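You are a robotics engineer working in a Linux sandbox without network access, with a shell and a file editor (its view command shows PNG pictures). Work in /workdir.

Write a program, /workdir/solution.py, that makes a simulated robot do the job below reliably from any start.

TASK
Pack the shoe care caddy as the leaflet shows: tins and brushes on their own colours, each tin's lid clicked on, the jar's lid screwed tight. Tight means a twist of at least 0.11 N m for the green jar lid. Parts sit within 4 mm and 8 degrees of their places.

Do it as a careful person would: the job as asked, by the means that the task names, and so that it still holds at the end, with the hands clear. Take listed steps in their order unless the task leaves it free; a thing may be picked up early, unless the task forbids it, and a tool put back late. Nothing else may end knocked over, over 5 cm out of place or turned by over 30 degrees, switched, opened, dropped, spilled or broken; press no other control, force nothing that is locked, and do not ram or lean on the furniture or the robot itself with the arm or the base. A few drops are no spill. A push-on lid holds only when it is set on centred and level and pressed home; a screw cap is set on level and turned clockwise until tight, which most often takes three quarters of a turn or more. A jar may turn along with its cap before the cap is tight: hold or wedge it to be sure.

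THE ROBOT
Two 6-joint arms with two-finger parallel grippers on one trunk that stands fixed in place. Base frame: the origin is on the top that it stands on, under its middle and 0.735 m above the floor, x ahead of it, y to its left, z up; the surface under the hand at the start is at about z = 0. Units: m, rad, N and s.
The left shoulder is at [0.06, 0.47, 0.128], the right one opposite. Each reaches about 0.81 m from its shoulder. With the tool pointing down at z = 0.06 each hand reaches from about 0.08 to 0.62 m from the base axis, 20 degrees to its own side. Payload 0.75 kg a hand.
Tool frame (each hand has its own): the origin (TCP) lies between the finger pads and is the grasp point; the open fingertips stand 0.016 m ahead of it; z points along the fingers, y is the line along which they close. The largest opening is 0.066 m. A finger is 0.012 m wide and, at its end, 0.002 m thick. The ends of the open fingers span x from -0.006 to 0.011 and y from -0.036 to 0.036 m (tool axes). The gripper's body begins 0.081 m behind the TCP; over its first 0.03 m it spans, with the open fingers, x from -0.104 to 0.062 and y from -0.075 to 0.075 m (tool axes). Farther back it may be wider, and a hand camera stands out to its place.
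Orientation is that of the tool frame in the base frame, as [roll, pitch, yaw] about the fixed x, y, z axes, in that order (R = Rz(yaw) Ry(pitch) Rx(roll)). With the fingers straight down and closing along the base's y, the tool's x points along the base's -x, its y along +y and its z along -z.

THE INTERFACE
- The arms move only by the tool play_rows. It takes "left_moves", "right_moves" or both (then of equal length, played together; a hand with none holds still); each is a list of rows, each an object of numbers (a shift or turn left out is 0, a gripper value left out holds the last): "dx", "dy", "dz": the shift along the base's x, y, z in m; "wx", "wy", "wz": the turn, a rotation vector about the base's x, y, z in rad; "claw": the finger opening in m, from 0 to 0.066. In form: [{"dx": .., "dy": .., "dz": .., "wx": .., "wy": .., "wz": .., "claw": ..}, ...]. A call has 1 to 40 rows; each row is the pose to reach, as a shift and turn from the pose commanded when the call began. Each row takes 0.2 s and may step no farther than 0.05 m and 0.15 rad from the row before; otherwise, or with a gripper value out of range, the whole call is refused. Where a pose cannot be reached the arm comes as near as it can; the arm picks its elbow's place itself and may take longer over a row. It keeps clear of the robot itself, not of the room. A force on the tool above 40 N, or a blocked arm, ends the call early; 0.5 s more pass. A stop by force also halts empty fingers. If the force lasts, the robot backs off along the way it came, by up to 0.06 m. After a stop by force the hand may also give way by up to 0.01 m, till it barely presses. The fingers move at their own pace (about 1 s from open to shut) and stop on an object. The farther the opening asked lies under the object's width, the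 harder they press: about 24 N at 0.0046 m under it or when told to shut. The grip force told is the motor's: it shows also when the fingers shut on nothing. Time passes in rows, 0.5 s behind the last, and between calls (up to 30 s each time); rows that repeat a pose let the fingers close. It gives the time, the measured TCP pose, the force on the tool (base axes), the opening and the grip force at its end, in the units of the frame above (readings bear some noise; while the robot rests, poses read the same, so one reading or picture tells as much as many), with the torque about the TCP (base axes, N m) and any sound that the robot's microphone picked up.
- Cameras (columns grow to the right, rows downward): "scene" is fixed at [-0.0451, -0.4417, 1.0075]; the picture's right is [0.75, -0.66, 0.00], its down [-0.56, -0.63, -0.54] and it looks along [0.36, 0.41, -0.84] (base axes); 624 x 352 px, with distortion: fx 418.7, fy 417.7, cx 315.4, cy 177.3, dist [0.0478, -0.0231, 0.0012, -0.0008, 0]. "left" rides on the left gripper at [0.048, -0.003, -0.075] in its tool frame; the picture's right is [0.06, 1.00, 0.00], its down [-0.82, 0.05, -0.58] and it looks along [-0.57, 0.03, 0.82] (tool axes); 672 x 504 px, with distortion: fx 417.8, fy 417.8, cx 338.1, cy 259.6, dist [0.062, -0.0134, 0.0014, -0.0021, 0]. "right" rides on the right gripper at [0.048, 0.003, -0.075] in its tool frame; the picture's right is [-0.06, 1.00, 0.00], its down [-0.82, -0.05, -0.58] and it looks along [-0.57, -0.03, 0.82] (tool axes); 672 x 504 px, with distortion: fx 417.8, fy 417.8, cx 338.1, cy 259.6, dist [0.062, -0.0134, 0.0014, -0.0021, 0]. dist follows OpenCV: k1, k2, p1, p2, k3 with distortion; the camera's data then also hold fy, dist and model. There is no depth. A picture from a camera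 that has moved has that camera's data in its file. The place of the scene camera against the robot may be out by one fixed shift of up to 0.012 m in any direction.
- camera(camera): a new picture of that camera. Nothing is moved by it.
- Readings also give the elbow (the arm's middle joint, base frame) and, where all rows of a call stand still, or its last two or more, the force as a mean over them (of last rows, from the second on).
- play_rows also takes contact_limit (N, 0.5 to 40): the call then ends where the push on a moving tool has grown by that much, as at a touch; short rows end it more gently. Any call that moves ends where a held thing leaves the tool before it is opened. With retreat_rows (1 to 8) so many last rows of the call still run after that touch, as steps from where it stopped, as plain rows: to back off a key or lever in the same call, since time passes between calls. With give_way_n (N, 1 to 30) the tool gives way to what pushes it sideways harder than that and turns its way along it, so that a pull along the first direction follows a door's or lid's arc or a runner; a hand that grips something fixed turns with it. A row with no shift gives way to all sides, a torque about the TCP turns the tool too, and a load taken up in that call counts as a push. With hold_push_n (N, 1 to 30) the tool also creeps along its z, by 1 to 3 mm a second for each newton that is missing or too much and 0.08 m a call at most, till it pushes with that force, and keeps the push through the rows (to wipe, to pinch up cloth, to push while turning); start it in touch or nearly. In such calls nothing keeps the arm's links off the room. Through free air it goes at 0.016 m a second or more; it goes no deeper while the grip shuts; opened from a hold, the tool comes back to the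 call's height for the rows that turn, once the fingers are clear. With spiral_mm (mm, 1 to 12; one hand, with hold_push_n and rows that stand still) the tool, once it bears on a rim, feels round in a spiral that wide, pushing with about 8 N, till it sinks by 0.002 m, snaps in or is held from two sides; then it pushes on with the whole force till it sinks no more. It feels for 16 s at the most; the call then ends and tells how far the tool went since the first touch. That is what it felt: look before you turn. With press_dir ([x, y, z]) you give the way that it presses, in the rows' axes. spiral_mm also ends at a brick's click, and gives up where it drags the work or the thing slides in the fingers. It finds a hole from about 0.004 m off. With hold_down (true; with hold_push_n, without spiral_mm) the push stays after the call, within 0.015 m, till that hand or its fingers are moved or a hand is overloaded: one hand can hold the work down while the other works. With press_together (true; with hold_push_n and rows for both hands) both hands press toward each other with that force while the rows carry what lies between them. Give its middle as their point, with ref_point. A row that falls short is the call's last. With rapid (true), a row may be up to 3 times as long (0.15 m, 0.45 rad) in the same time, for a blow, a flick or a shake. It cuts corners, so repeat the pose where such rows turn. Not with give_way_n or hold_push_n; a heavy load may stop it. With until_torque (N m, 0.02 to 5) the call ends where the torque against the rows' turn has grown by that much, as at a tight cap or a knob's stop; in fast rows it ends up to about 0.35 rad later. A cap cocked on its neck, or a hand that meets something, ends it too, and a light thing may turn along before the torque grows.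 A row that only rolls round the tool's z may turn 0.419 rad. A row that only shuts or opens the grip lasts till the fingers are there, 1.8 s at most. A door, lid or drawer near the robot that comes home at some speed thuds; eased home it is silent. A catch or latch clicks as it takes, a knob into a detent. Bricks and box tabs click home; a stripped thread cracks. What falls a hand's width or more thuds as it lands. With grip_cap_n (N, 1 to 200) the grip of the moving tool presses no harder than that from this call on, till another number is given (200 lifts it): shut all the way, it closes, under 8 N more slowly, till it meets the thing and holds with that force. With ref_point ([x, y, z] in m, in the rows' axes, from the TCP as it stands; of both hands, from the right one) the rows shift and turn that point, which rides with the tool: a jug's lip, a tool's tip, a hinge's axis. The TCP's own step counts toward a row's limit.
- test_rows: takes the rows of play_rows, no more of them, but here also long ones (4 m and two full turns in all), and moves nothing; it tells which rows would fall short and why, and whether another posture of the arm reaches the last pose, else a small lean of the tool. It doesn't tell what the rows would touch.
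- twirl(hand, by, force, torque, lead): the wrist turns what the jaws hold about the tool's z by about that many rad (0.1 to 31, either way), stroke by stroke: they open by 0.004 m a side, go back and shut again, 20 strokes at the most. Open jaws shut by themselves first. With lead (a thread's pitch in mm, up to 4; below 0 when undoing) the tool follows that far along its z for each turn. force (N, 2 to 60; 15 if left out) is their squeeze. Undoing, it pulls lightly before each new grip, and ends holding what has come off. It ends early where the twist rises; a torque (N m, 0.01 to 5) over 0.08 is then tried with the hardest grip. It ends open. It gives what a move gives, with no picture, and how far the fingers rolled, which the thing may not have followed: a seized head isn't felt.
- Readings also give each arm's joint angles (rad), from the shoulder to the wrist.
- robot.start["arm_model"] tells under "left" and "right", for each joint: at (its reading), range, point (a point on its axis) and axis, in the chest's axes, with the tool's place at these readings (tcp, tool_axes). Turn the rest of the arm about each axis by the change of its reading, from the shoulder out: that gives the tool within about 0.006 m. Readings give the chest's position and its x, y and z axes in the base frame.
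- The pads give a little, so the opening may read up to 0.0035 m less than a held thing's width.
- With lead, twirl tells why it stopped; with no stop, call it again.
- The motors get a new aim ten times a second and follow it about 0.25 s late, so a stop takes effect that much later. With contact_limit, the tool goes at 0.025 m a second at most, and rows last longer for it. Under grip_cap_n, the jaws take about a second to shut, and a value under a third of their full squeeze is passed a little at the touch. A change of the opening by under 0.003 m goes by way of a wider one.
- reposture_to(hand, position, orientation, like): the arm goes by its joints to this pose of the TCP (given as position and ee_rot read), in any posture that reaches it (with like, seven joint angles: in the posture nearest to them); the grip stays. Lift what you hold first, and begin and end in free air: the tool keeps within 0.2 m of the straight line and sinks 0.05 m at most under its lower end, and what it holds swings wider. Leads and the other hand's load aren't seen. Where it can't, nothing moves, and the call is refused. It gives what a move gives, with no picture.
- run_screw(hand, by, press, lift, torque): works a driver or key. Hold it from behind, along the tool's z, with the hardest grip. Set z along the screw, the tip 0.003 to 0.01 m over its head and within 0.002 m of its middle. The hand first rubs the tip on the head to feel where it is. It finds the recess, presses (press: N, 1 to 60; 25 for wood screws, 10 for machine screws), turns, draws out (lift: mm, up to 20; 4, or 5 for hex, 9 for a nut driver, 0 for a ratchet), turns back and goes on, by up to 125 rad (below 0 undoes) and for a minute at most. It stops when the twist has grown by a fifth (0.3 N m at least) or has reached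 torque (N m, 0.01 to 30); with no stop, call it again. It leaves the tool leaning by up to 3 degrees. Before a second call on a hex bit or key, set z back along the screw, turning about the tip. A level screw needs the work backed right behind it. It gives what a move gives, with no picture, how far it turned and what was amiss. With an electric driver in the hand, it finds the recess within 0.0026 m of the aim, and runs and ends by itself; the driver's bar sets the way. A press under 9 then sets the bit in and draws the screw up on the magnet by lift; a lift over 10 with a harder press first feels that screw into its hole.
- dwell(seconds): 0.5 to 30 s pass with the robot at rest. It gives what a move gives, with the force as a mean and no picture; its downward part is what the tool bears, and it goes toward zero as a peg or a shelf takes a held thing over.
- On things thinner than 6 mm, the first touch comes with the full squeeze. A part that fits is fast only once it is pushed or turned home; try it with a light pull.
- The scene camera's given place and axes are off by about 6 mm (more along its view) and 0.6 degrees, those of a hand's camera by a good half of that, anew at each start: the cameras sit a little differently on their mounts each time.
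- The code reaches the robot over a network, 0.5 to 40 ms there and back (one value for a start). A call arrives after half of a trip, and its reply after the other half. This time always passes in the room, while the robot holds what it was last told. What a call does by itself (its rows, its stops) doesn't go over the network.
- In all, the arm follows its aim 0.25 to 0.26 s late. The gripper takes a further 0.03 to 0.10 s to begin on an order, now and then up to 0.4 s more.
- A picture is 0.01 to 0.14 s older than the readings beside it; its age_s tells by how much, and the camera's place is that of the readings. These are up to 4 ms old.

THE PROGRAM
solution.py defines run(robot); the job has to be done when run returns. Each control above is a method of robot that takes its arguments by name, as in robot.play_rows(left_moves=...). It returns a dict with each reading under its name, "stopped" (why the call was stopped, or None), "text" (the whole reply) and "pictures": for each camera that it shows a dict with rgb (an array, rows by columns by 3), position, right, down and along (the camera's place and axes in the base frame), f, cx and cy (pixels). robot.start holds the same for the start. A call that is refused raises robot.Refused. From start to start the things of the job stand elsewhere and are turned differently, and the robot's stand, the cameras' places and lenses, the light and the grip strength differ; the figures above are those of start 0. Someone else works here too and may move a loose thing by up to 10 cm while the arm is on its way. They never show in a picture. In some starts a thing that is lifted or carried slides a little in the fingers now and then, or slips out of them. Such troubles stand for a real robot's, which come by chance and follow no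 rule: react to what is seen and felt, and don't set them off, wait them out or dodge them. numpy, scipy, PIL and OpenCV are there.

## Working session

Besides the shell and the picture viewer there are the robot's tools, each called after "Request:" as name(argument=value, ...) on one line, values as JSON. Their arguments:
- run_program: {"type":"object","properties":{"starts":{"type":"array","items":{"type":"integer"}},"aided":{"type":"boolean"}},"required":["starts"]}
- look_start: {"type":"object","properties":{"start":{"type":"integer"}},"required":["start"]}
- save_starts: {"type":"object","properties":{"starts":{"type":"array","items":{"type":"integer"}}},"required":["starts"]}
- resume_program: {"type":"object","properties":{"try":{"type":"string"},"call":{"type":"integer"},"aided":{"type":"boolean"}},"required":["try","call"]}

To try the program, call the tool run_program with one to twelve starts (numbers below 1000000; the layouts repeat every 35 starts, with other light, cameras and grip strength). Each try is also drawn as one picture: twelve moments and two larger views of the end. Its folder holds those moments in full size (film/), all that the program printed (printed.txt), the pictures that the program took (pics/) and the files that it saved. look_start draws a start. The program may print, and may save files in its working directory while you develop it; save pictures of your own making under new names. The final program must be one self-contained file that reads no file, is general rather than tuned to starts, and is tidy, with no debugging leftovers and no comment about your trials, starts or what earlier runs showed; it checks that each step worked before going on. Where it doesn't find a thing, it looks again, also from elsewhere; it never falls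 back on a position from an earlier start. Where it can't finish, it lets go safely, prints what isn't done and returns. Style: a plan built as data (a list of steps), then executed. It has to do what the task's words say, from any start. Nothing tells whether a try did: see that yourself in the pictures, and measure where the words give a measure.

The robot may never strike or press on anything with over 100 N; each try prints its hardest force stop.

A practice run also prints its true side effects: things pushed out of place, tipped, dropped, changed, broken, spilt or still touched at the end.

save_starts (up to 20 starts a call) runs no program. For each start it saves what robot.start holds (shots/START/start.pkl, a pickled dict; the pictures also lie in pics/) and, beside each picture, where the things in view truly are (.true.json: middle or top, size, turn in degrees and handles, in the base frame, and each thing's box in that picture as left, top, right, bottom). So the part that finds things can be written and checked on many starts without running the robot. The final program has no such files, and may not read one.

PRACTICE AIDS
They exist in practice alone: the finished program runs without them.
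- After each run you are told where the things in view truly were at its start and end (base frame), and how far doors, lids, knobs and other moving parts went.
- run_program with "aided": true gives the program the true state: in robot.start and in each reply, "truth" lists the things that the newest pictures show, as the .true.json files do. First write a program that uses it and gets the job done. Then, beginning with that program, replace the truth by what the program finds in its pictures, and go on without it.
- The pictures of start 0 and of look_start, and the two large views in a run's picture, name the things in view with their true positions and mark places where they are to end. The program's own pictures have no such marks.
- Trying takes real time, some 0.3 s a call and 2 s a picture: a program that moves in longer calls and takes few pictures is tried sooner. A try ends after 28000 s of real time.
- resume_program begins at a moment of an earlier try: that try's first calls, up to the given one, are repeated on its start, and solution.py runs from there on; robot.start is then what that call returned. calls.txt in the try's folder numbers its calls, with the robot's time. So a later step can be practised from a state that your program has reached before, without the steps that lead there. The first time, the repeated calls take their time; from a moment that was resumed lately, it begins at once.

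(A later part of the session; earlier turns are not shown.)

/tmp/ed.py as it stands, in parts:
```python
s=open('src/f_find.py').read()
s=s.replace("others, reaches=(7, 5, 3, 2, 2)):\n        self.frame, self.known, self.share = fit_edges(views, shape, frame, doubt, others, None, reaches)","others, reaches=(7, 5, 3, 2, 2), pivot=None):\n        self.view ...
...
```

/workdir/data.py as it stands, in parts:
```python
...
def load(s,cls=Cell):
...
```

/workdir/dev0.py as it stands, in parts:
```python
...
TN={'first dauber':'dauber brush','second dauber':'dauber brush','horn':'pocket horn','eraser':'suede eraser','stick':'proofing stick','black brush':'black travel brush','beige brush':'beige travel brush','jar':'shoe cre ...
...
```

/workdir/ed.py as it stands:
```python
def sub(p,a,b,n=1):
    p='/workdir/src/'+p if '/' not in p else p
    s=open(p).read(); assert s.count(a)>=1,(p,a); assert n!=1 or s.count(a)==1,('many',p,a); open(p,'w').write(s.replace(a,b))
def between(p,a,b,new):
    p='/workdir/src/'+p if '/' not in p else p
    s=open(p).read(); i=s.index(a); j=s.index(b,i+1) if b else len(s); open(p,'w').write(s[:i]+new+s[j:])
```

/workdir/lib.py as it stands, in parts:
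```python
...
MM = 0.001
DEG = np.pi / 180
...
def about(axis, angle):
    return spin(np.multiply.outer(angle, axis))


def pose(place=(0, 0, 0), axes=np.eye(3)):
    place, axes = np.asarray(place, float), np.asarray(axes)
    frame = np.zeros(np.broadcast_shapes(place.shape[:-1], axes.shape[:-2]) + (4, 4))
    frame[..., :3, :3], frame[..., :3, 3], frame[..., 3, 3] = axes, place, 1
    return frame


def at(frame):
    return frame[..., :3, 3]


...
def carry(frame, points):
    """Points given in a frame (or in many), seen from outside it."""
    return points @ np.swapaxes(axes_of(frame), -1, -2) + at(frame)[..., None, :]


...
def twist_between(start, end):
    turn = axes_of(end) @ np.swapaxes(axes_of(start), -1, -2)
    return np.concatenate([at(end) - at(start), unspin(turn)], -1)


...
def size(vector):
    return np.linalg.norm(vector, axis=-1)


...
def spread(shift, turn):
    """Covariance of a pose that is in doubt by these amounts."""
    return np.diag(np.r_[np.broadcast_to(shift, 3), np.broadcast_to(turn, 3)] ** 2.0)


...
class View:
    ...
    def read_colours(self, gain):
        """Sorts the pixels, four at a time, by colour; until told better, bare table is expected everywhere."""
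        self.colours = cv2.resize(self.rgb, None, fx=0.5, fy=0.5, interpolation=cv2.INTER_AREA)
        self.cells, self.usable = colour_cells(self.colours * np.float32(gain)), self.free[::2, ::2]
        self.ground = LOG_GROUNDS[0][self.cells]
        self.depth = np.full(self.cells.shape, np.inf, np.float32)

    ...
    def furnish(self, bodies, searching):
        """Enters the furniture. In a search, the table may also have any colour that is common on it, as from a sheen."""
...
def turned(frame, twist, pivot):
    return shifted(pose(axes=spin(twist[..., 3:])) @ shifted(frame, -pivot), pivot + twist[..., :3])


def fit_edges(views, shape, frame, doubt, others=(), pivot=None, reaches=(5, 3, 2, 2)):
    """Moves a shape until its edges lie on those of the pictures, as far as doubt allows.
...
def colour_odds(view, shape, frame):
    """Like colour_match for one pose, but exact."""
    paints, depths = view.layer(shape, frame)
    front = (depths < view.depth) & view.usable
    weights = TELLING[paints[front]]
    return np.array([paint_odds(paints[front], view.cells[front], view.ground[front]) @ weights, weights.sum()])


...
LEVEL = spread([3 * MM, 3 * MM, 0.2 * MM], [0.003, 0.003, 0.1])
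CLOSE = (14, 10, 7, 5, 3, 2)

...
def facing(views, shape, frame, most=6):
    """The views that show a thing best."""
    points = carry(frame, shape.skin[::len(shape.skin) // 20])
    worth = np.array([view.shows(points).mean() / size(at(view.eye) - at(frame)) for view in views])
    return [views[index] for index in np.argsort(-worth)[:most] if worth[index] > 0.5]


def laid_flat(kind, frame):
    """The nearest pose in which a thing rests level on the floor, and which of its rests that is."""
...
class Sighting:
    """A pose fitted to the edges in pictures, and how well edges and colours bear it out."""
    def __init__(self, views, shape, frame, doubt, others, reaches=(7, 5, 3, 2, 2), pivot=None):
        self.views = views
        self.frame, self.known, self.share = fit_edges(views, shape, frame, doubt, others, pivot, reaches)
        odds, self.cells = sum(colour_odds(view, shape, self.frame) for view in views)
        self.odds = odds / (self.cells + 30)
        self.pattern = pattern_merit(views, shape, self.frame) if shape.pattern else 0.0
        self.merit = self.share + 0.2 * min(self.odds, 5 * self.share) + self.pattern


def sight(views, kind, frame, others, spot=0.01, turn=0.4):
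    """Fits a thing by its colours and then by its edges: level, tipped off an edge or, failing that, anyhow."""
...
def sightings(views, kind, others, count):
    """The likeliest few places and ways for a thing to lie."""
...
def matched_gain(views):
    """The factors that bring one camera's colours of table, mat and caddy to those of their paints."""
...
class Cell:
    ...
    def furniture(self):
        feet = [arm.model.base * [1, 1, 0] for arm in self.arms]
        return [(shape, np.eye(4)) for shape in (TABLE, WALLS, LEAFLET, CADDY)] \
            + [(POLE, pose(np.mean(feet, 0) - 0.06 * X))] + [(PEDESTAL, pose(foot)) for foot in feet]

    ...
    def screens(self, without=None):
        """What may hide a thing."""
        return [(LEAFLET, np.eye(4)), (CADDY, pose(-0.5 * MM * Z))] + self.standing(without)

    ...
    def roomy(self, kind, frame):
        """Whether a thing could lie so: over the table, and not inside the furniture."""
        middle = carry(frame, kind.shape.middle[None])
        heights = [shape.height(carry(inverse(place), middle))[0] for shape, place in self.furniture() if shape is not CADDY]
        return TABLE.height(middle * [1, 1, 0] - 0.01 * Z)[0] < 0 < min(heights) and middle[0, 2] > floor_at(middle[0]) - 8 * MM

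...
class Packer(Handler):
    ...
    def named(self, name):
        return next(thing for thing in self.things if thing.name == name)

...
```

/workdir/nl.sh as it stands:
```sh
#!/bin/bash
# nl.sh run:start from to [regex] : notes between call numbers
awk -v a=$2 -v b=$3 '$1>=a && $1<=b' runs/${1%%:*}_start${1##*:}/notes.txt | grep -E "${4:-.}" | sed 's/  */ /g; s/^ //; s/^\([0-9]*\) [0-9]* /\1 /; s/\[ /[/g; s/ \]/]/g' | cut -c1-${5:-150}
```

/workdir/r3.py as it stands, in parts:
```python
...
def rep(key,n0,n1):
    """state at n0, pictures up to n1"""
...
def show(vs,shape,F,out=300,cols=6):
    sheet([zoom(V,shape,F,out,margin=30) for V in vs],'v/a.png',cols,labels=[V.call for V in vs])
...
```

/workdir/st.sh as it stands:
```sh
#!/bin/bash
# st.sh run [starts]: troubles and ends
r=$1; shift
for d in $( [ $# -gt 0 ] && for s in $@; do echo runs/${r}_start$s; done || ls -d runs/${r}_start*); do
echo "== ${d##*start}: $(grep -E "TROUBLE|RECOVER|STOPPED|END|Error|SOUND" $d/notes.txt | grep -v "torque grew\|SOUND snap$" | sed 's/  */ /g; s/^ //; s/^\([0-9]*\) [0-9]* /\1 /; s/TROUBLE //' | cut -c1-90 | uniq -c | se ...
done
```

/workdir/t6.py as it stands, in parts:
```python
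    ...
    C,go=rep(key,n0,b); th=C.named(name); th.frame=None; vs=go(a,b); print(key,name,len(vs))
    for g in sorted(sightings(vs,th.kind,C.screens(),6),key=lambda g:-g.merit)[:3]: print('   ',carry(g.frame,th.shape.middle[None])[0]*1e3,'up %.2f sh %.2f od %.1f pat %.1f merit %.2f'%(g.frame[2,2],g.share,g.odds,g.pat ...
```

Request:
run_program(starts=[100,101,102,103,104,105,106,107,108,109,110,111])

```text
start 100: the program ran to its end; ended at 1280 s after 540 calls; force stops 0; side effects: none; picture: runs/030_start100/film.png
truly, at the start (base frame, m): red wax tin middle [0.52, 0.356, 0.019], turned 9.0 degrees; blue wax tin middle [0.192, 0.065, 0.016], turned 179.0 degrees; yellow wax tin middle [0.211, 0.422, 0.019], turned 177.0 degrees; shoe cream jar middle [0.4, 0.506, 0.029], turned 70.0 degrees; black travel brush middle [0.342, -0.222, 0.025], turned -132.0 degrees; beige travel brush middle [0.375, -0.484, 0.017], turned 166.0 degrees; dauber brush middle [0.345, -0.31, 0.06], turned -150.0 degrees; dauber brush middle [0.197, -0.179, 0.052], turned 110.0 degrees; pocket horn middle [0.449, -0.299, 0.072], turned -90.0 degrees; suede eraser middle [0.443, -0.352, 0.037], turned -3.0 degrees; proofing stick middle [0.402, -0.391, 0.047], turned 162.0 degrees; red wax lid middle [0.214, 0.318, 0.013], turned 11.0 degrees; blue wax lid middle [0.346, 0.372, 0.013], turned 80.0 degrees; yellow wax lid middle [0.191, 0.188, 0.01], turned -21.0 degrees; green jar lid middle [0.466, 0.45, 0.015], turned 91.0 degrees; shoe care caddy middle [0.358, 0.042, 0.031], turned -90.0 degrees
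truly, at the end (base frame, m): red wax tin middle [0.3, 0.157, 0.033], turned 8.0 degrees; blue wax tin middle [0.298, 0.083, 0.033], turned 123.0 degrees; yellow wax tin middle [0.298, 0.007, 0.033], turned 85.0 degrees; shoe cream jar middle [0.299, -0.073, 0.047], turned -92.0 degrees; black travel brush middle [0.368, 0.121, 0.039], turned -90.0 degrees; beige travel brush middle [0.37, -0.035, 0.039], turned -90.0 degrees; dauber brush middle [0.433, 0.111, 0.074], turned -89.0 degrees; dauber brush middle [0.434, 0.17, 0.074], turned 155.0 degrees; pocket horn middle [0.431, 0.049, 0.082], turned -90.0 degrees; suede eraser middle [0.433, -0.018, 0.051], turned -90.0 degrees; proofing stick middle [0.433, -0.085, 0.061], turned -141.0 degrees; red wax lid middle [0.3, 0.156, 0.042], turned -3.0 degrees; blue wax lid middle [0.298, 0.083, 0.041], turned 134.0 degrees; yellow wax lid middle [0.298, 0.007, 0.041], turned 18.0 degrees; green jar lid middle [0.299, -0.073, 0.067], turned 11.0 degrees; drying block middle [0.452, -0.243, 0.023], turned -90.0 degrees

start 101: the program ran to its end; ended at 1250 s after 509 calls; force stops 0; side effects: none; picture: runs/030_start101/film.png
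truly, at the start (base frame, m): red wax tin middle [0.418, 0.336, 0.019], turned 141.0 degrees; blue wax tin middle [0.259, 0.206, 0.019], turned 17.0 degrees; yellow wax tin middle [0.153, 0.268, 0.018], turned 51.0 degrees; shoe cream jar middle [0.453, 0.027, 0.033], turned -22.0 degrees; black travel brush middle [0.299, -0.324, 0.025], turned 105.0 degrees; beige travel brush middle [0.275, -0.473, 0.023], turned -51.0 degrees; dauber brush middle [0.184, -0.324, 0.06], turned -124.0 degrees; dauber brush middle [0.183, -0.233, 0.06], turned 157.0 degrees; pocket horn middle [0.399, -0.349, 0.072], turned -90.0 degrees; suede eraser middle [0.509, -0.312, 0.014], turned -143.0 degrees; proofing stick middle [0.454, -0.076, 0.047], turned -100.0 degrees; red wax lid middle [0.419, 0.437, 0.012], turned -140.0 degrees; blue wax lid middle [0.217, 0.37, 0.013], turned -118.0 degrees; yellow wax lid middle [0.313, 0.298, 0.013], turned -173.0 degrees; green jar lid middle [0.402, 0.266, 0.015], turned -2.0 degrees; shoe care caddy middle [0.308, -0.008, 0.031], turned -90.0 degrees
truly, at the end (base frame, m): red wax tin middle [0.249, 0.108, 0.033], turned 89.0 degrees; blue wax tin middle [0.249, 0.033, 0.033], turned 45.0 degrees; yellow wax tin middle [0.248, -0.042, 0.033], turned -117.0 degrees; shoe cream jar middle [0.249, -0.123, 0.047], turned 178.0 degrees; black travel brush middle [0.319, 0.069, 0.039], turned -90.0 degrees; beige travel brush middle [0.319, -0.085, 0.039], turned -90.0 degrees; dauber brush middle [0.384, 0.12, 0.074], turned 160.0 degrees; dauber brush middle [0.383, 0.061, 0.074], turned -147.0 degrees; pocket horn middle [0.381, 0.0, 0.082], turned -89.0 degrees; suede eraser middle [0.383, -0.068, 0.051], turned -90.0 degrees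; proofing stick middle [0.382, -0.134, 0.061], turned -101.0 degrees; red wax lid middle [0.249, 0.108, 0.041], turned 169.0 degrees; blue wax lid middle [0.249, 0.033, 0.042], turned -148.0 degrees; yellow wax lid middle [0.248, -0.042, 0.041], turned 101.0 degrees; green jar lid middle [0.249, -0.123, 0.067], turned -2.0 degrees; drying block middle [0.402, -0.293, 0.023], turned -90.0 degrees

start 102: the program ran to its end; ended at 3047 s after 1188 calls; force stops 0; side effects: none; picture: runs/030_start102/film.png
truly, at the start (base frame, m): red wax tin middle [0.3, 0.288, 0.019], turned 111.0 degrees; blue wax tin middle [0.167, 0.363, 0.019], turned 172.0 degrees; yellow wax tin middle [0.34, 0.199, 0.019], turned -144.0 degrees; shoe cream jar middle [0.508, 0.308, 0.028], turned -112.0 degrees; black travel brush middle [0.209, -0.283, 0.025], turned 178.0 degrees; beige travel brush middle [0.314, -0.268, 0.025], turned -88.0 degrees; dauber brush middle [0.148, -0.19, 0.052], turned 2.0 degrees; dauber brush middle [0.457, -0.275, 0.06], turned -98.0 degrees; pocket horn middle [0.399, -0.349, 0.072], turned -90.0 degrees; suede eraser middle [0.521, -0.354, 0.01], turned -112.0 degrees; proofing stick middle [0.392, -0.492, 0.013], turned -175.0 degrees; red wax lid middle [0.392, 0.278, 0.013], turned -85.0 degrees; blue wax lid middle [0.249, 0.38, 0.013], turned -85.0 degrees; yellow wax lid middle [0.148, -0.056, 0.011], turned 55.0 degrees; green jar lid middle [0.454, 0.382, 0.015], turned -153.0 degrees; shoe care caddy middle [0.308, -0.008, 0.031], turned -90.0 degrees
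truly, at the end (base frame, m): red wax tin middle [0.25, 0.107, 0.033], turned 137.0 degrees; blue wax tin middle [0.249, 0.032, 0.033], turned 40.0 degrees; yellow wax tin middle [0.25, -0.042, 0.033], turned 93.0 degrees; shoe cream jar middle [0.508, 0.308, 0.028], turned -112.0 degrees; black travel brush middle [0.319, 0.071, 0.039], turned 90.0 degrees; beige travel brush middle [0.319, -0.085, 0.039], turned -90.0 degrees; dauber brush middle [0.383, 0.121, 0.074], turned 13.0 degrees; dauber brush middle [0.384, 0.062, 0.074], turned -31.0 degrees; pocket horn middle [0.382, 0.001, 0.082], turned -90.0 degrees; suede eraser middle [0.384, -0.067, 0.051], turned -89.0 degrees; proofing stick middle [0.383, -0.133, 0.061], turned -8.0 degrees; red wax lid middle [0.25, 0.106, 0.042], turned -87.0 degrees; blue wax lid middle [0.249, 0.032, 0.042], turned 144.0 degrees; yellow wax lid middle [0.25, -0.043, 0.042], turned 10.0 degrees; green jar lid middle [0.454, 0.382, 0.015], turned -153.0 degrees; drying block middle [0.402, -0.293, 0.023], turned -90.0 degrees
Not done: place jar
Not done: place jar lid
Not done: screw jar lid

start 103: the program ran to its end; ended at 1362 s after 579 calls; force stops 0; side effects: none; picture: runs/030_start103/film.png
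truly, at the start (base frame, m): red wax tin middle [0.22, 0.423, 0.019], turned -97.0 degrees; blue wax tin middle [0.488, 0.278, 0.019], turned -5.0 degrees; yellow wax tin middle [0.615, 0.319, 0.011], turned 35.0 degrees; shoe cream jar middle [0.502, 0.071, 0.033], turned -179.0 degrees; black travel brush middle [0.198, -0.336, 0.024], turned -70.0 degrees; beige travel brush middle [0.364, -0.218, 0.025], turned -88.0 degrees; dauber brush middle [0.509, -0.259, 0.06], turned 144.0 degrees; dauber brush middle [0.213, -0.152, 0.06], turned 75.0 degrees; pocket horn middle [0.449, -0.299, 0.072], turned -90.0 degrees; suede eraser middle [0.231, -0.211, 0.037], turned -2.0 degrees; proofing stick middle [0.274, -0.351, 0.047], turned -54.0 degrees; red wax lid middle [0.324, 0.54, 0.005], turned 134.0 degrees; blue wax lid middle [0.198, 0.174, 0.011], turned -133.0 degrees; yellow wax lid middle [0.194, 0.336, 0.01], turned 118.0 degrees; green jar lid middle [0.344, 0.35, 0.015], turned 77.0 degrees; shoe care caddy middle [0.358, 0.042, 0.031], turned -90.0 degrees
truly, at the end (base frame, m): red wax tin middle [0.299, 0.157, 0.033], turned -104.0 degrees; blue wax tin middle [0.299, 0.081, 0.033], turned -79.0 degrees; yellow wax tin middle [0.299, 0.007, 0.033], turned 143.0 degrees; shoe cream jar middle [0.299, -0.074, 0.047], turned 88.0 degrees; black travel brush middle [0.369, 0.12, 0.039], turned 90.0 degrees; beige travel brush middle [0.369, -0.036, 0.039], turned -90.0 degrees; dauber brush middle [0.433, 0.112, 0.074], turned -113.0 degrees; dauber brush middle [0.433, 0.169, 0.074], turned 131.0 degrees; pocket horn middle [0.432, 0.049, 0.082], turned -89.0 degrees; suede eraser middle [0.433, -0.019, 0.051], turned -90.0 degrees; proofing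 stick middle [0.433, -0.085, 0.061], turned 19.0 degrees; red wax lid middle [0.299, 0.157, 0.041], turned 81.0 degrees; blue wax lid middle [0.299, 0.081, 0.041], turned -16.0 degrees; yellow wax lid middle [0.299, 0.007, 0.041], turned -126.0 degrees; green jar lid middle [0.299, -0.074, 0.067], turned 10.0 degrees; drying block middle [0.452, -0.243, 0.023], turned -90.0 degrees

start 104: the program ran to its end; ended at 1264 s after 542 calls; force stops 0; side effects: none; picture: runs/030_start104/film.png
truly, at the start (base frame, m): red wax tin middle [0.259, 0.544, 0.011], turned 102.0 degrees; blue wax tin middle [0.403, 0.295, 0.019], turned 99.0 degrees; yellow wax tin middle [0.426, 0.409, 0.019], turned -142.0 degrees; shoe cream jar middle [0.303, 0.35, 0.033], turned 135.0 degrees; black travel brush middle [0.231, -0.332, 0.025], turned 12.0 degrees; beige travel brush middle [0.194, -0.1, 0.023], turned 65.0 degrees; dauber brush middle [0.285, -0.231, 0.06], turned -50.0 degrees; dauber brush middle [0.516, -0.179, 0.06], turned -86.0 degrees; pocket horn middle [0.449, -0.299, 0.072], turned -90.0 degrees; suede eraser middle [0.508, -0.375, 0.037], turned -144.0 degrees; proofing stick middle [0.441, -0.358, 0.047], turned -148.0 degrees; red wax lid middle [0.271, 0.265, 0.013], turned -47.0 degrees; blue wax lid middle [0.542, 0.41, 0.01], turned 146.0 degrees; yellow wax lid middle [0.447, 0.497, 0.01], turned 127.0 degrees; green jar lid middle [0.233, 0.423, 0.015], turned -100.0 degrees; shoe care caddy middle [0.358, 0.042, 0.031], turned -90.0 degrees
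truly, at the end (base frame, m): red wax tin middle [0.298, 0.156, 0.033], turned 44.0 degrees; blue wax tin middle [0.298, 0.08, 0.033], turned 57.0 degrees; yellow wax tin middle [0.298, 0.005, 0.033], turned 160.0 degrees; shoe cream jar middle [0.297, -0.074, 0.047], turned -92.0 degrees; black travel brush middle [0.367, 0.119, 0.039], turned 90.0 degrees; beige travel brush middle [0.367, -0.037, 0.039], turned 90.0 degrees; dauber brush middle [0.433, 0.168, 0.074], turned 16.0 degrees; dauber brush middle [0.431, 0.11, 0.074], turned 72.0 degrees; pocket horn middle [0.43, 0.048, 0.082], turned -90.0 degrees; suede eraser middle [0.431, -0.021, 0.051], turned 90.0 degrees; proofing stick middle [0.431, -0.086, 0.061], turned -95.0 degrees; red wax lid middle [0.299, 0.156, 0.042], turned -113.0 degrees; blue wax lid middle [0.297, 0.08, 0.042], turned 117.0 degrees; yellow wax lid middle [0.298, 0.005, 0.041], turned 1.0 degrees; green jar lid middle [0.297, -0.074, 0.067], turned -150.0 degrees; drying block middle [0.454, -0.243, 0.023], turned -89.0 degrees

start 105: the program ran to its end; ended at 1219 s after 516 calls; force stops 0; side effects: none; picture: runs/030_start105/film.png
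truly, at the start (base frame, m): red wax tin middle [0.45, 0.497, 0.016], turned -112.0 degrees; blue wax tin middle [0.387, 0.264, 0.019], turned -90.0 degrees; yellow wax tin middle [0.384, 0.364, 0.019], turned -170.0 degrees; shoe cream jar middle [0.264, 0.267, 0.033], turned -79.0 degrees; black travel brush middle [0.292, -0.218, 0.025], turned -88.0 degrees; beige travel brush middle [0.555, -0.248, 0.02], turned -94.0 degrees; dauber brush middle [0.513, 0.138, 0.06], turned 64.0 degrees; dauber brush middle [0.515, -0.026, 0.06], turned 129.0 degrees; pocket horn middle [0.449, -0.299, 0.072], turned -90.0 degrees; suede eraser middle [0.469, -0.442, 0.01], turned 21.0 degrees; proofing stick middle [0.22, -0.207, 0.047], turned 61.0 degrees; red wax lid middle [0.498, 0.268, 0.013], turned -104.0 degrees; blue wax lid middle [0.318, 0.463, 0.013], turned 148.0 degrees; yellow wax lid middle [0.202, 0.345, 0.012], turned -27.0 degrees; green jar lid middle [0.509, 0.357, 0.015], turned -105.0 degrees; shoe care caddy middle [0.358, 0.042, 0.031], turned -90.0 degrees
truly, at the end (base frame, m): red wax tin middle [0.299, 0.156, 0.033], turned -169.0 degrees; blue wax tin middle [0.299, 0.081, 0.033], turned -116.0 degrees; yellow wax tin middle [0.299, 0.008, 0.033], turned 177.0 degrees; shoe cream jar middle [0.299, -0.073, 0.047], turned 88.0 degrees; black travel brush middle [0.368, 0.121, 0.039], turned -90.0 degrees; beige travel brush middle [0.368, -0.036, 0.039], turned -90.0 degrees; dauber brush middle [0.433, 0.17, 0.074], turned 102.0 degrees; dauber brush middle [0.433, 0.112, 0.074], turned 163.0 degrees; pocket horn middle [0.431, 0.05, 0.082], turned -89.0 degrees; suede eraser middle [0.433, -0.018, 0.051], turned 90.0 degrees; proofing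 stick middle [0.432, -0.083, 0.061], turned 117.0 degrees; red wax lid middle [0.299, 0.156, 0.042], turned 151.0 degrees; blue wax lid middle [0.299, 0.081, 0.042], turned 146.0 degrees; yellow wax lid middle [0.299, 0.008, 0.042], turned -93.0 degrees; green jar lid middle [0.299, -0.073, 0.067], turned -176.0 degrees; drying block middle [0.452, -0.243, 0.023], turned -90.0 degrees

start 106: the program ran to its end; ended at 1329 s after 573 calls; force stops 0; side effects: none; picture: runs/030_start106/film.png
truly, at the start (base frame, m): red wax tin middle [0.218, 0.479, 0.019], turned 78.0 degrees; blue wax tin middle [0.443, 0.419, 0.019], turned 9.0 degrees; yellow wax tin middle [0.211, 0.273, 0.019], turned -16.0 degrees; shoe cream jar middle [0.55, 0.326, 0.028], turned 180.0 degrees; black travel brush middle [0.292, -0.218, 0.025], turned -88.0 degrees; beige travel brush middle [0.196, -0.327, 0.023], turned 67.0 degrees; dauber brush middle [0.152, -0.071, 0.01], turned 96.0 degrees; dauber brush middle [0.304, -0.33, 0.06], turned 152.0 degrees; pocket horn middle [0.449, -0.299, 0.072], turned -90.0 degrees; suede eraser middle [0.175, -0.148, 0.014], turned -133.0 degrees; proofing stick middle [0.5, -0.071, 0.047], turned -100.0 degrees; red wax lid middle [0.376, 0.25, 0.013], turned 0.0 degrees; blue wax lid middle [0.425, 0.548, 0.005], turned 140.0 degrees; yellow wax lid middle [0.272, 0.373, 0.013], turned -149.0 degrees; green jar lid middle [0.538, 0.432, 0.012], turned -39.0 degrees; drying block middle [0.452, -0.243, 0.023], turned -90.0 degrees
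truly, at the end (base frame, m): red wax tin middle [0.298, 0.156, 0.033], turned 57.0 degrees; blue wax tin middle [0.299, 0.082, 0.033], turned 2.0 degrees; yellow wax tin middle [0.3, 0.006, 0.033], turned -32.0 degrees; shoe cream jar middle [0.299, -0.073, 0.047], turned 88.0 degrees; black travel brush middle [0.368, 0.121, 0.039], turned -90.0 degrees; beige travel brush middle [0.369, -0.036, 0.039], turned 90.0 degrees; dauber brush middle [0.433, 0.112, 0.074], turned 20.0 degrees; dauber brush middle [0.433, 0.17, 0.074], turned -129.0 degrees; pocket horn middle [0.431, 0.05, 0.082], turned -90.0 degrees; suede eraser middle [0.433, -0.018, 0.051], turned 89.0 degrees; proofing stick middle [0.433, -0.084, 0.061], turned -101.0 degrees; red wax lid middle [0.298, 0.156, 0.042], turned -84.0 degrees; blue wax lid middle [0.299, 0.082, 0.041], turned 150.0 degrees; yellow wax lid middle [0.3, 0.006, 0.041], turned -148.0 degrees; green jar lid middle [0.299, -0.073, 0.067], turned 62.0 degrees; drying block middle [0.451, -0.243, 0.023], turned -90.0 degrees

start 107: the program ran to its end; ended at 1177 s after 502 calls; force stops 0; side effects: none; picture: runs/030_start107/film.png
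truly, at the start (base frame, m): red wax tin middle [0.383, 0.374, 0.019], turned 98.0 degrees; blue wax tin middle [0.498, 0.442, 0.019], turned 156.0 degrees; yellow wax tin middle [0.195, 0.508, 0.011], turned 39.0 degrees; shoe cream jar middle [0.489, 0.242, 0.033], turned 173.0 degrees; black travel brush middle [0.199, -0.358, 0.024], turned 42.0 degrees; beige travel brush middle [0.318, -0.329, 0.025], turned -96.0 degrees; dauber brush middle [0.511, 0.149, 0.06], turned -81.0 degrees; dauber brush middle [0.501, -0.032, 0.06], turned -107.0 degrees; pocket horn middle [0.449, -0.299, 0.072], turned -90.0 degrees; suede eraser middle [0.408, -0.387, 0.037], turned -144.0 degrees; proofing stick middle [0.159, -0.191, 0.013], turned -90.0 degrees; red wax lid middle [0.203, 0.112, 0.012], turned 108.0 degrees; blue wax lid middle [0.416, 0.464, 0.013], turned 112.0 degrees; yellow wax lid middle [0.202, 0.419, 0.012], turned 124.0 degrees; green jar lid middle [0.55, 0.317, 0.007], turned 171.0 degrees; drying block middle [0.452, -0.243, 0.023], turned -90.0 degrees
truly, at the end (base frame, m): red wax tin middle [0.298, 0.156, 0.033], turned 27.0 degrees; blue wax tin middle [0.298, 0.082, 0.033], turned 83.0 degrees; yellow wax tin middle [0.298, 0.007, 0.033], turned 171.0 degrees; shoe cream jar middle [0.299, -0.073, 0.047], turned 178.0 degrees; black travel brush middle [0.368, 0.121, 0.039], turned 90.0 degrees; beige travel brush middle [0.368, -0.037, 0.039], turned -90.0 degrees; dauber brush middle [0.433, 0.17, 0.074], turned -47.0 degrees; dauber brush middle [0.432, 0.111, 0.074], turned -81.0 degrees; pocket horn middle [0.431, 0.049, 0.082], turned -89.0 degrees; suede eraser middle [0.432, -0.019, 0.051], turned 90.0 degrees; proofing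 stick middle [0.432, -0.084, 0.061], turned 32.0 degrees; red wax lid middle [0.298, 0.156, 0.042], turned 162.0 degrees; blue wax lid middle [0.298, 0.082, 0.041], turned 17.0 degrees; yellow wax lid middle [0.298, 0.007, 0.041], turned -79.0 degrees; green jar lid middle [0.299, -0.073, 0.067], turned -75.0 degrees; drying block middle [0.453, -0.244, 0.023], turned -89.0 degrees

start 108: the program ran to its end; ended at 1340 s after 565 calls; force stops 0; side effects: none; picture: runs/030_start108/film.png
truly, at the start (base frame, m): red wax tin middle [0.298, 0.5, 0.015], turned 68.0 degrees; blue wax tin middle [0.552, 0.307, 0.011], turned 56.0 degrees; yellow wax tin middle [0.467, 0.495, 0.016], turned -60.0 degrees; shoe cream jar middle [0.622, 0.39, 0.025], turned 8.0 degrees; black travel brush middle [0.201, -0.197, 0.024], turned -141.0 degrees; beige travel brush middle [0.483, -0.378, 0.025], turned 163.0 degrees; dauber brush middle [0.534, -0.224, 0.052], turned 20.0 degrees; dauber brush middle [0.228, -0.359, 0.06], turned 66.0 degrees; pocket horn middle [0.449, -0.299, 0.072], turned -90.0 degrees; suede eraser middle [0.221, -0.112, 0.037], turned -32.0 degrees; red wax lid middle [0.2, 0.348, 0.011], turned -81.0 degrees; blue wax lid middle [0.257, 0.268, 0.013], turned 22.0 degrees; yellow wax lid middle [0.201, 0.079, 0.011], turned 152.0 degrees; green jar lid middle [0.32, 0.364, 0.015], turned -6.0 degrees; shoe care caddy middle [0.358, 0.042, 0.031], turned -90.0 degrees; blue work board middle [0.367, 0.042, 0.004], turned -90.0 degrees
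truly, at the end (base frame, m): red wax tin middle [0.298, 0.157, 0.033], turned -43.0 degrees; blue wax tin middle [0.297, 0.082, 0.033], turned 9.0 degrees; yellow wax tin middle [0.297, 0.007, 0.033], turned 165.0 degrees; shoe cream jar middle [0.298, -0.074, 0.047], turned -92.0 degrees; black travel brush middle [0.368, 0.12, 0.039], turned -90.0 degrees; beige travel brush middle [0.368, -0.036, 0.039], turned -90.0 degrees; dauber brush middle [0.432, 0.111, 0.074], turned 125.0 degrees; dauber brush middle [0.433, 0.169, 0.074], turned 130.0 degrees; pocket horn middle [0.431, 0.05, 0.082], turned -91.0 degrees; suede eraser middle [0.432, -0.019, 0.051], turned 90.0 degrees; proofing stick middle [0.431, -0.085, 0.061], turned 71.0 degrees; red wax lid middle [0.298, 0.158, 0.042], turned 115.0 degrees; blue wax lid middle [0.297, 0.082, 0.041], turned 13.0 degrees; yellow wax lid middle [0.297, 0.007, 0.041], turned -116.0 degrees; green jar lid middle [0.298, -0.074, 0.067], turned -73.0 degrees; drying block middle [0.451, -0.243, 0.023], turned -91.0 degrees

start 109: the program ran to its end; ended at 1291 s after 564 calls; force stops 0; side effects: none; picture: runs/030_start109/film.png
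truly, at the start (base frame, m): red wax tin middle [0.6, 0.362, 0.011], turned -142.0 degrees; blue wax tin middle [0.212, 0.044, 0.019], turned -138.0 degrees; yellow wax tin middle [0.375, 0.438, 0.019], turned 89.0 degrees; shoe cream jar middle [0.509, 0.46, 0.033], turned -113.0 degrees; black travel brush middle [0.346, -0.21, 0.025], turned 35.0 degrees; beige travel brush middle [0.22, -0.314, 0.025], turned -108.0 degrees; dauber brush middle [0.554, -0.224, 0.052], turned 52.0 degrees; dauber brush middle [0.353, -0.415, 0.052], turned -58.0 degrees; pocket horn middle [0.449, -0.299, 0.072], turned -90.0 degrees; suede eraser middle [0.421, -0.384, 0.037], turned 18.0 degrees; proofing stick middle [0.344, -0.308, 0.047], turned 61.0 degrees; red wax lid middle [0.279, 0.383, 0.013], turned 144.0 degrees; blue wax lid middle [0.265, 0.546, 0.005], turned 60.0 degrees; yellow wax lid middle [0.449, 0.334, 0.013], turned 172.0 degrees; green jar lid middle [0.374, 0.348, 0.015], turned 10.0 degrees; shoe care caddy middle [0.358, 0.042, 0.031], turned -90.0 degrees
truly, at the end (base frame, m): red wax tin middle [0.297, 0.158, 0.033], turned 126.0 degrees; blue wax tin middle [0.297, 0.081, 0.033], turned -139.0 degrees; yellow wax tin middle [0.297, 0.008, 0.033], turned 58.0 degrees; shoe cream jar middle [0.299, -0.073, 0.047], turned 178.0 degrees; black travel brush middle [0.368, 0.12, 0.039], turned 90.0 degrees; beige travel brush middle [0.369, -0.035, 0.039], turned -89.0 degrees; dauber brush middle [0.431, 0.171, 0.074], turned -30.0 degrees; dauber brush middle [0.432, 0.112, 0.074], turned 41.0 degrees; pocket horn middle [0.43, 0.05, 0.082], turned -91.0 degrees; suede eraser middle [0.432, -0.018, 0.051], turned -90.0 degrees; proofing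 stick middle [0.432, -0.084, 0.061], turned 1.0 degrees; red wax lid middle [0.297, 0.158, 0.041], turned 27.0 degrees; blue wax lid middle [0.297, 0.081, 0.042], turned -55.0 degrees; yellow wax lid middle [0.297, 0.008, 0.041], turned 69.0 degrees; green jar lid middle [0.299, -0.073, 0.067], turned -60.0 degrees; drying block middle [0.453, -0.243, 0.023], turned -89.0 degrees

start 110: the program ran to its end; ended at 1646 s after 651 calls; force stops 0; side effects: none; picture: runs/030_start110/film.png
truly, at the start (base frame, m): red wax tin middle [0.558, 0.442, 0.011], turned 24.0 degrees; blue wax tin middle [0.202, -0.004, 0.018], turned -56.0 degrees; yellow wax tin middle [0.605, 0.289, 0.011], turned -65.0 degrees; shoe cream jar middle [0.362, 0.341, 0.033], turned 43.0 degrees; black travel brush middle [0.233, -0.245, 0.025], turned 12.0 degrees; beige travel brush middle [0.358, -0.33, 0.025], turned -69.0 degrees; dauber brush middle [0.156, -0.324, 0.014], turned 82.0 degrees; dauber brush middle [0.424, -0.421, 0.06], turned -6.0 degrees; pocket horn middle [0.449, -0.349, 0.072], turned -90.0 degrees; suede eraser middle [0.238, -0.47, 0.029], turned 163.0 degrees; proofing stick middle [0.514, -0.361, 0.047], turned 120.0 degrees; red wax lid middle [0.214, 0.382, 0.013], turned 33.0 degrees; blue wax lid middle [0.206, 0.265, 0.013], turned 38.0 degrees; yellow wax lid middle [0.327, 0.481, 0.005], turned -99.0 degrees; green jar lid middle [0.446, 0.332, 0.015], turned -109.0 degrees; shoe care caddy middle [0.358, -0.008, 0.031], turned -90.0 degrees
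truly, at the end (base frame, m): red wax tin middle [0.298, 0.106, 0.033], turned -11.0 degrees; blue wax tin middle [0.298, 0.032, 0.033], turned -39.0 degrees; yellow wax tin middle [0.298, -0.044, 0.033], turned -75.0 degrees; shoe cream jar middle [0.299, -0.124, 0.047], turned 178.0 degrees; black travel brush middle [0.369, 0.07, 0.039], turned -90.0 degrees; beige travel brush middle [0.368, -0.086, 0.039], turned -90.0 degrees; dauber brush middle [0.432, 0.118, 0.074], turned -176.0 degrees; dauber brush middle [0.432, 0.061, 0.074], turned -120.0 degrees; pocket horn middle [0.432, -0.001, 0.082], turned -90.0 degrees; suede eraser middle [0.433, -0.069, 0.051], turned 89.0 degrees; proofing stick middle [0.433, -0.136, 0.061], turned 142.0 degrees; red wax lid middle [0.297, 0.106, 0.042], turned -129.0 degrees; blue wax lid middle [0.298, 0.032, 0.041], turned -173.0 degrees; yellow wax lid middle [0.298, -0.044, 0.042], turned -12.0 degrees; green jar lid middle [0.299, -0.124, 0.067], turned -160.0 degrees; drying block middle [0.452, -0.293, 0.023], turned -90.0 degrees

start 111: the program ran to its end; ended at 1423 s after 603 calls; force stops 0; side effects: none; picture: runs/030_start111/film.png
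truly, at the start (base frame, m): red wax tin middle [0.449, 0.28, 0.019], turned 94.0 degrees; blue wax tin middle [0.253, 0.266, 0.019], turned 125.0 degrees; yellow wax tin middle [0.146, 0.177, 0.016], turned -45.0 degrees; shoe cream jar middle [0.339, 0.213, 0.033], turned 144.0 degrees; black travel brush middle [0.195, -0.278, 0.025], turned -16.0 degrees; beige travel brush middle [0.314, -0.268, 0.025], turned -88.0 degrees; dauber brush middle [0.468, -0.284, 0.06], turned 35.0 degrees; dauber brush middle [0.18, -0.435, 0.06], turned -52.0 degrees; pocket horn middle [0.399, -0.349, 0.072], turned -90.0 degrees; suede eraser middle [0.166, -0.196, 0.037], turned -36.0 degrees; proofing stick middle [0.523, -0.383, 0.013], turned 91.0 degrees; red wax lid middle [0.411, 0.385, 0.013], turned 30.0 degrees; blue wax lid middle [0.22, 0.41, 0.013], turned -102.0 degrees; yellow wax lid middle [0.149, 0.327, 0.011], turned 89.0 degrees; green jar lid middle [0.445, 0.218, 0.015], turned -2.0 degrees; drying block middle [0.402, -0.293, 0.023], turned -90.0 degrees
truly, at the end (base frame, m): red wax tin middle [0.248, 0.108, 0.033], turned 36.0 degrees; blue wax tin middle [0.248, 0.032, 0.033], turned 122.0 degrees; yellow wax tin middle [0.248, -0.042, 0.033], turned -89.0 degrees; shoe cream jar middle [0.249, -0.123, 0.047], turned 88.0 degrees; black travel brush middle [0.319, 0.07, 0.039], turned -90.0 degrees; beige travel brush middle [0.318, -0.085, 0.039], turned 90.0 degrees; dauber brush middle [0.384, 0.062, 0.074], turned 158.0 degrees; dauber brush middle [0.384, 0.12, 0.074], turned 34.0 degrees; pocket horn middle [0.381, 0.0, 0.082], turned -91.0 degrees; suede eraser middle [0.383, -0.068, 0.051], turned 90.0 degrees; proofing stick middle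 [0.383, -0.135, 0.061], turned 68.0 degrees; red wax lid middle [0.248, 0.107, 0.042], turned -15.0 degrees; blue wax lid middle [0.248, 0.032, 0.041], turned 116.0 degrees; yellow wax lid middle [0.248, -0.042, 0.042], turned -120.0 degrees; green jar lid middle [0.249, -0.123, 0.067], turned 140.0 degrees; drying block middle [0.402, -0.293, 0.023], turned -90.0 degrees
```

```bash
cd /workdir && ./st.sh 030
```

```text
== 100: 331 blue tin is not where it was;540 END cpu 105.69; 
== 101: 249 beige brush is not where it was;509 END cpu 109.15; 
== 102: 265 second dauber does not go in;316 second dauber does not go in;752 jar is not to be found;860 jar is not to be found;964 jar is not to be found;1069 jar is not to be found;1178 jar is not to be found;1188 END cpu 225.90; Not done: place jar;Not done: place jar lid;Not done: screw jar lid;
== 103: 254 STOPPED stopped in row 9 (left hand): the held thing left the tool; the commanded pose;254 stopped in row 9 (left hand): the held thing left the tool; the commanded pose is now ;339 blue tin is not where it was;579 END cpu 112.89; 
== 104: 356 red lid is not in the fingers;542 END cpu 100.26; 
== 105: 415 jar is not where it was;516 END cpu 112.67; 
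== 106: 573 END cpu 106.90; 
== 107: 502 END cpu 96.30; 
== 108: 236 STOPPED stopped in row 9 (left hand): the held thing left the tool; the commanded pose;236 stopped in row 9 (left hand): the held thing left the tool; the commanded pose is now ;244 black brush is not where it was;565 END cpu 117.09; 
== 109: 564 END cpu 100.94; 
== 110: 98 first dauber does not go in;196 STOPPED stopped in row 11 (right hand): the held thing left the tool; the commanded po;196 stopped in row 11 (right hand): the held thing left the tool; the commanded pose is no;512 yellow lid is not where it was;651 END cpu 139.20; 
== 111: 261 STOPPED stopped in row 1 (right hand): the held thing left the tool; the commanded pos;261 stopped in row 1 (right hand): the held thing left the tool; the commanded pose is now;290 STOPPED stopped in row 13 (right hand): the held thing left the tool; the commanded po;290 stopped in row 13 (right hand): the held thing left the tool; the commanded pose is no;326 beige brush does not go in;603 END cpu 119.88; 
```

```bash
cd /workdir && ./nl.sh 030:102 0 2000 "jar" 170 | head -40
```

```text
162 jar None 
162 jar lid [144.6 389.8 8.] 
641 STEP place jar
752 TROUBLE jar is not to be found
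752 STEP place jar
860 TROUBLE jar is not to be found
860 STEP place jar
964 TROUBLE jar is not to be found
964 STEP place jar
1069 TROUBLE jar is not to be found
1069 STEP place jar
1178 TROUBLE jar is not to be found
```

```bash
cd /workdir && cat > t7.py <<'E'
from r3 import *
C,go=rep('030:102',641,752); th=C.named('jar'); th.frame=None; vs=go(641,752)
c=np.array((.508-.308,.308+.008,.028)); F=pose(c-th.shape.middle); fv=facing(vs,th.shape,F); print(len(vs),[V.call for V in fv])
for a in (0,.4,.8,1.2):
    g=sight(fv,th.kind,laid_flat(th.kind,F@pose(axes=about(Z,a))),C.screens(),0.005,0.2); print(a,carry(g.frame,th.shape.middle[None])[0]*1e3,g.frame[:3,2]*100,'sh %.2f od %.1f m %.2f'%(g.share,g.odds,g.merit))
best=max((Sighting(fv,th.shape,turned(F@pose(axes=about(Z,-112*DEG)),np.r_[0,0,0,t],c),spread(3*MM,.1),C.screens()) for t in np.array([X,Y,-X,-Y])*12*DEG),key=lambda g:g.merit)
print(carry(best.frame,th.shape.middle[None])[0]*1e3,best.frame[:3,2]*100,best.share,best.odds,[ (V.call,np.round(colour_odds(V,th.shape,best.frame))) for V in fv])
for n in (14,len(vs)):
  print(n)
  for g in sorted(sightings(vs[:n],th.kind,C.screens(),6),key=lambda g:-g.merit)[:4]: print('   ',carry(g.frame,th.shape.middle[None])[0]*1e3,'up %.2f sh %.2f od %.1f pat %.1f merit %.2f'%(g.frame[2,2],g.share,g.odds,g.pattern,g.merit),C.roomy(th.kind,g.frame))
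show(fv,th.shape,best.frame)
E
OMP_NUM_THREADS=1 python3 t7.py
```

```text
49 [750, 694, 752, 696, 663, 721]
0 [200.1 316.   24.5] [  0.1  -0.  100. ] sh 0.46 od -0.3 m 0.40
0.4 [199.2 310.7  24.7] [  0.3  -0.3 100. ] sh 0.32 od -0.6 m 0.20
0.8 [201.9 314.2  24.5] [ -0.   0. 100.] sh 0.50 od -0.4 m 0.42
1.2 [201.4 315.2  24.7] [  0.2  -0.1 100. ] sh 0.51 od -0.3 m 0.45
[199.6 315.6  26.7] [17.6 -7.4 98.2] 0.6591064802148388 -0.1336227855594649 [(750, array([-212.,  882.])), (694, array([-220.,  878.])), (752, array([ -7., 786.])), (696, array([-18., 778.])), (663, array([-82., 500.])), (721, array([-23., 353.]))]
14
    [199.7 315.4  27.9] up 0.98 sh 0.92 od 0.0 pat 0.0 merit 0.82 True
    [199.3 315.4  26.2] up -0.99 sh 0.68 od 0.1 pat 0.0 merit 0.59 True
    [-176.7 -398.7   31.4] up -0.41 sh 0.52 od 0.3 pat 0.0 merit 0.38 True
    [200.2 315.   24.6] up -1.00 sh 0.43 od -0.1 pat 0.0 merit 0.31 True
49
    [199.2 315.9  27.2] up 0.98 sh 0.59 od -0.1 pat 0.0 merit 0.47 True
    [198.8 312.8  24.4] up -1.00 sh 0.45 od -0.4 pat 0.0 merit 0.27 True
```

View /workdir/v/a.png

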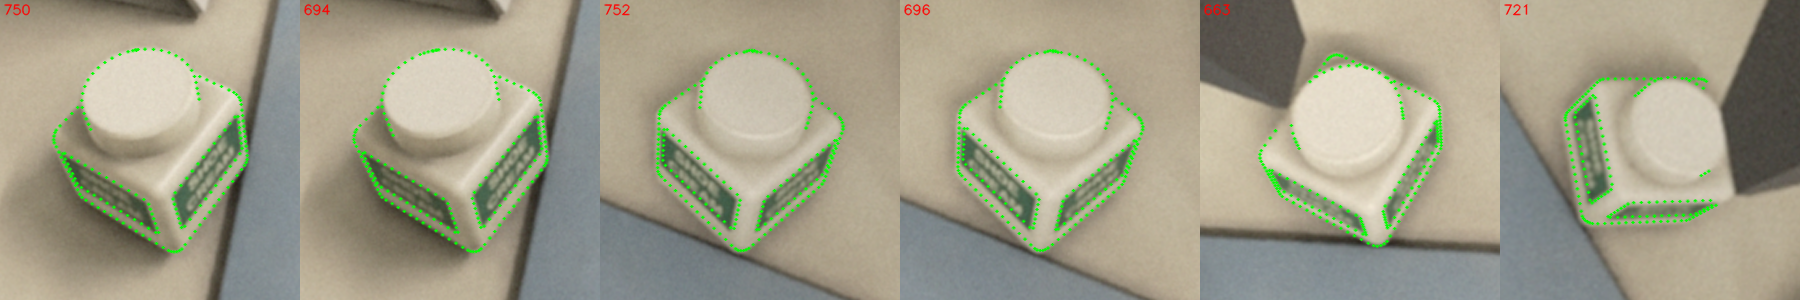

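```bash
cd /workdir && cat > t7.py <<'E'
from r3 import *
C,go=rep('030:102',641,752); th=C.named('jar'); th.frame=None; vs=go(641,752)
g=max(sightings(vs[:14],th.kind,C.screens(),6),key=lambda g:g.merit); print([V.call for V in g.views],g.share); F=g.frame
for V in facing(vs,th.shape,F,12):
    a=fit_edges([V],th.shape,F,spread(1e-5,1e-5),C.screens(),None,(2,))[2]
    G,_,b=fit_edges([V],th.shape,F,spread(1.5*MM,.01),C.screens(),None,(5,3,2))
    print(V.call,V.arm.side,'cad %.2f fixed %.2f free %.2f'%(V.share,a,b),twist_between(F,G)*1e3,'dist %.2f'%size(at(V.eye)-at(F)))
E
OMP_NUM_THREADS=1 python3 t7.py
```

```text
[663, 665, 659, 657] 0.9167267957138127
750 left cad 0.73 fixed 0.56 free 0.90 [-0.1  1.   0.2 -0.8 -2.2  1.8] dist 0.23
694 left cad 0.68 fixed 0.69 free 0.88 [-0.3  0.6  0.1  0.1 -2.4  1.4] dist 0.24
752 left cad 1.00 fixed 0.44 free 0.96 [-1.4  0.8 -0.8  4.3 -0.4 -0.3] dist 0.25
696 left cad 1.00 fixed 0.41 free 0.96 [-1.4  0.7 -0.8  4.4 -0.  -0.4] dist 0.25
663 left cad 0.98 fixed 0.94 free 0.93 [-0.  -0.1 -0.   1.1 -0.6  0.5] dist 0.29
665 left cad 0.95 fixed 0.96 free 0.98 [ 0.   0.2  0.3 -1.6 -1.1  0.7] dist 0.32
659 left cad 0.87 fixed 0.92 free 0.92 [ 0.2 -0.  -0.   2.4 -1.5  0. ] dist 0.38
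715 left cad 0.73 fixed 0.97 free 0.97 [-0.3 -0.  -0.4 -2.1 -2.  -2.4] dist 0.40
721 left cad 0.92 fixed 0.40 free 0.94 [-1.8 -0.  -0.7  2.2  1.4 -1. ] dist 0.36
709 left cad 0.96 fixed 0.93 free 0.94 [ 0.   0.1  0.   0.5 -0.5  1. ] dist 0.50
702 left cad 0.91 fixed 0.84 free 0.87 [ 0.3  0.1  0.3  0.  -2.4  0.3] dist 0.52
726 right cad 0.96 fixed 0.73 free 0.93 [-0.2  0.8  0.9  1.6  0.4  1.6] dist 0.61
```

```bash
cd /workdir && cat > e1.py <<'E'
from ed import *
sub('f_find.py',"CLOSE = (14, 10, 7, 5, 3, 2)","JITTER = spread(MM, 0.003)  # by how much the views of a search may disagree\nCLOSE = (14, 10, 7, 5, 3, 2)")
sub('f_find.py',"""        odds, self.cells = sum(colour_odds(view, shape, self.frame) for view in views)
        self.odds = odds / (self.cells + 30)
""","""        odds, cells = np.array([colour_odds(view, shape, self.frame) for view in views]).T
        self.cells, self.odds = cells.sum(), odds.sum() / (cells.sum() + 30)
        if len(views) > 2 and self.share > 0.25:
            shares = [fit_edges([view], shape, self.frame, JITTER, others, pivot, (4, 2))[2] for view in views]
            self.share = np.average(shares, weights=np.sqrt(cells + 1))
""")
E
cp lib.py /tmp/lib_old.py; python3 e1.py && ./build.sh dev0.py && cat > f13.py <<'E'
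import sys,os
if os.environ.get('OLD'):
    import importlib.util; sp=importlib.util.spec_from_file_location('lib','/tmp/lib_old.py'); m=importlib.util.module_from_spec(sp); sys.modules['lib']=m; sp.loader.exec_module(m)
from data import *
import time
out=[]
for s in map(int,sys.argv[1:]):
    C=load(s); t0=time.time()
    for A in C.arms:
        own=[V for V in C.views if V.side==A.side]; A.gain=matched_gain(own)
        for V in own: V.read_colours(A.gain); V.furnish(C.furniture(),True)
    for th in {t.kind:t for t in C.things}.values():
        for g in sightings(C.views,th.kind,C.screens(),6):
            m=carry(g.frame,th.shape.middle[None])[0]; ts=[t for t in C.truth if t['name']==TN[th.name]]
            if not ts or not C.roomy(th.kind,g.frame): continue
            t=min(ts,key=lambda t:size(m-t['c'])); out.append((s,th.name,size(m-t['c'])*1e3,abs(np.arccos(g.frame[2,2].clip(-1,1))/DEG-t['tilt']),g.merit,tuple(t['c'])))
pickle.dump(out,open('/tmp/f13_%s_%s.pkl'%(os.environ.get('OLD','new'),sys.argv[1]),'wb'))
E
OLD=old ./par.sh f13.py; ./par.sh f13.py; cat > f14.py <<'E'
import pickle,numpy as np
for v in('old','new'):
    o=sum((pickle.load(open('/tmp/f13_%s_%s.pkl'%(v,k),'rb')) for k in(0,8)),[]); true={}; near=[]; far=[]
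    for s,n,e,tl,m,c in o:
        if e<8 and tl<25: true[s,n,c]=max(true.get((s,n,c),-9),m)
        else: (far if e>40 else near).append((round(m,2),s,n,int(e),int(tl)))
    t=sorted((round(m,2),k[0],k[1]) for k,m in true.items()); print(v,len(t),'median',t[len(t)//2][0],'low',[tuple(map(str,x)) for x in t[:7]]); print('  far',[' '.join(map(str,x)) for x in sorted(far)[::-1][:9]]); print('  near',[' '.join(map(str,x)) for x in sorted(near)[::-1][:9]])
E
python3 f14.py
```

```text
old 178 median 1.27 low [('0.67', '1', 'jar'), ('0.84', '3', 'yellow lid'), ('0.9', '1', 'eraser'), ('0.91', '3', 'black brush'), ('0.93', '3', 'jar'), ('0.94', '2', 'black brush'), ('0.94', '9', 'eraser')]
  far ['1.16 1 yellow tin 118 173', '1.1 9 yellow tin 235 156', '1.08 12 yellow tin 295 148', '1.08 2 yellow tin 89 165', '1.07 8 yellow tin 188 172', '1.06 6 blue tin 147 174', '1.02 3 block 43 0', '1.01 29 block 43 0', '1.01 21 red tin 379 174']
  near ['1.18 5 yellow lid 0 179', '1.13 5 black brush 13 0', '1.11 29 beige brush 12 0', '1.11 0 jar 4 179', '1.08 5 jar 4 179', '1.08 5 black brush 23 0', '1.07 6 jar 4 179', '1.05 9 jar 4 179', '1.04 5 black brush 27 0']
new 178 median 1.32 low [('0.8', '1', 'jar'), ('0.8', '9', 'eraser'), ('0.87', '3', 'yellow lid'), ('0.95', '1', 'eraser'), ('0.97', '3', 'black brush'), ('1.0', '2', 'black brush'), ('1.02', '3', 'jar')]
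  far ['1.18 1 yellow tin 118 173', '1.14 9 yellow tin 235 156', '1.11 8 yellow tin 188 172', '1.09 12 yellow tin 295 148', '1.09 2 yellow tin 89 165', '1.07 6 blue tin 147 174', '1.06 29 yellow tin 113 173', '1.05 21 red tin 379 174', '1.04 6 beige brush 90 88']
  near ['1.15 5 yellow lid 0 179', '1.15 5 jar 4 179', '1.15 0 jar 4 179', '1.13 29 beige brush 12 0', '1.11 5 black brush 13 0', '1.1 9 jar 4 179', '1.1 2 jar 3 179', '1.09 9 black brush 2 90', '1.08 8 jar 3 179']
```

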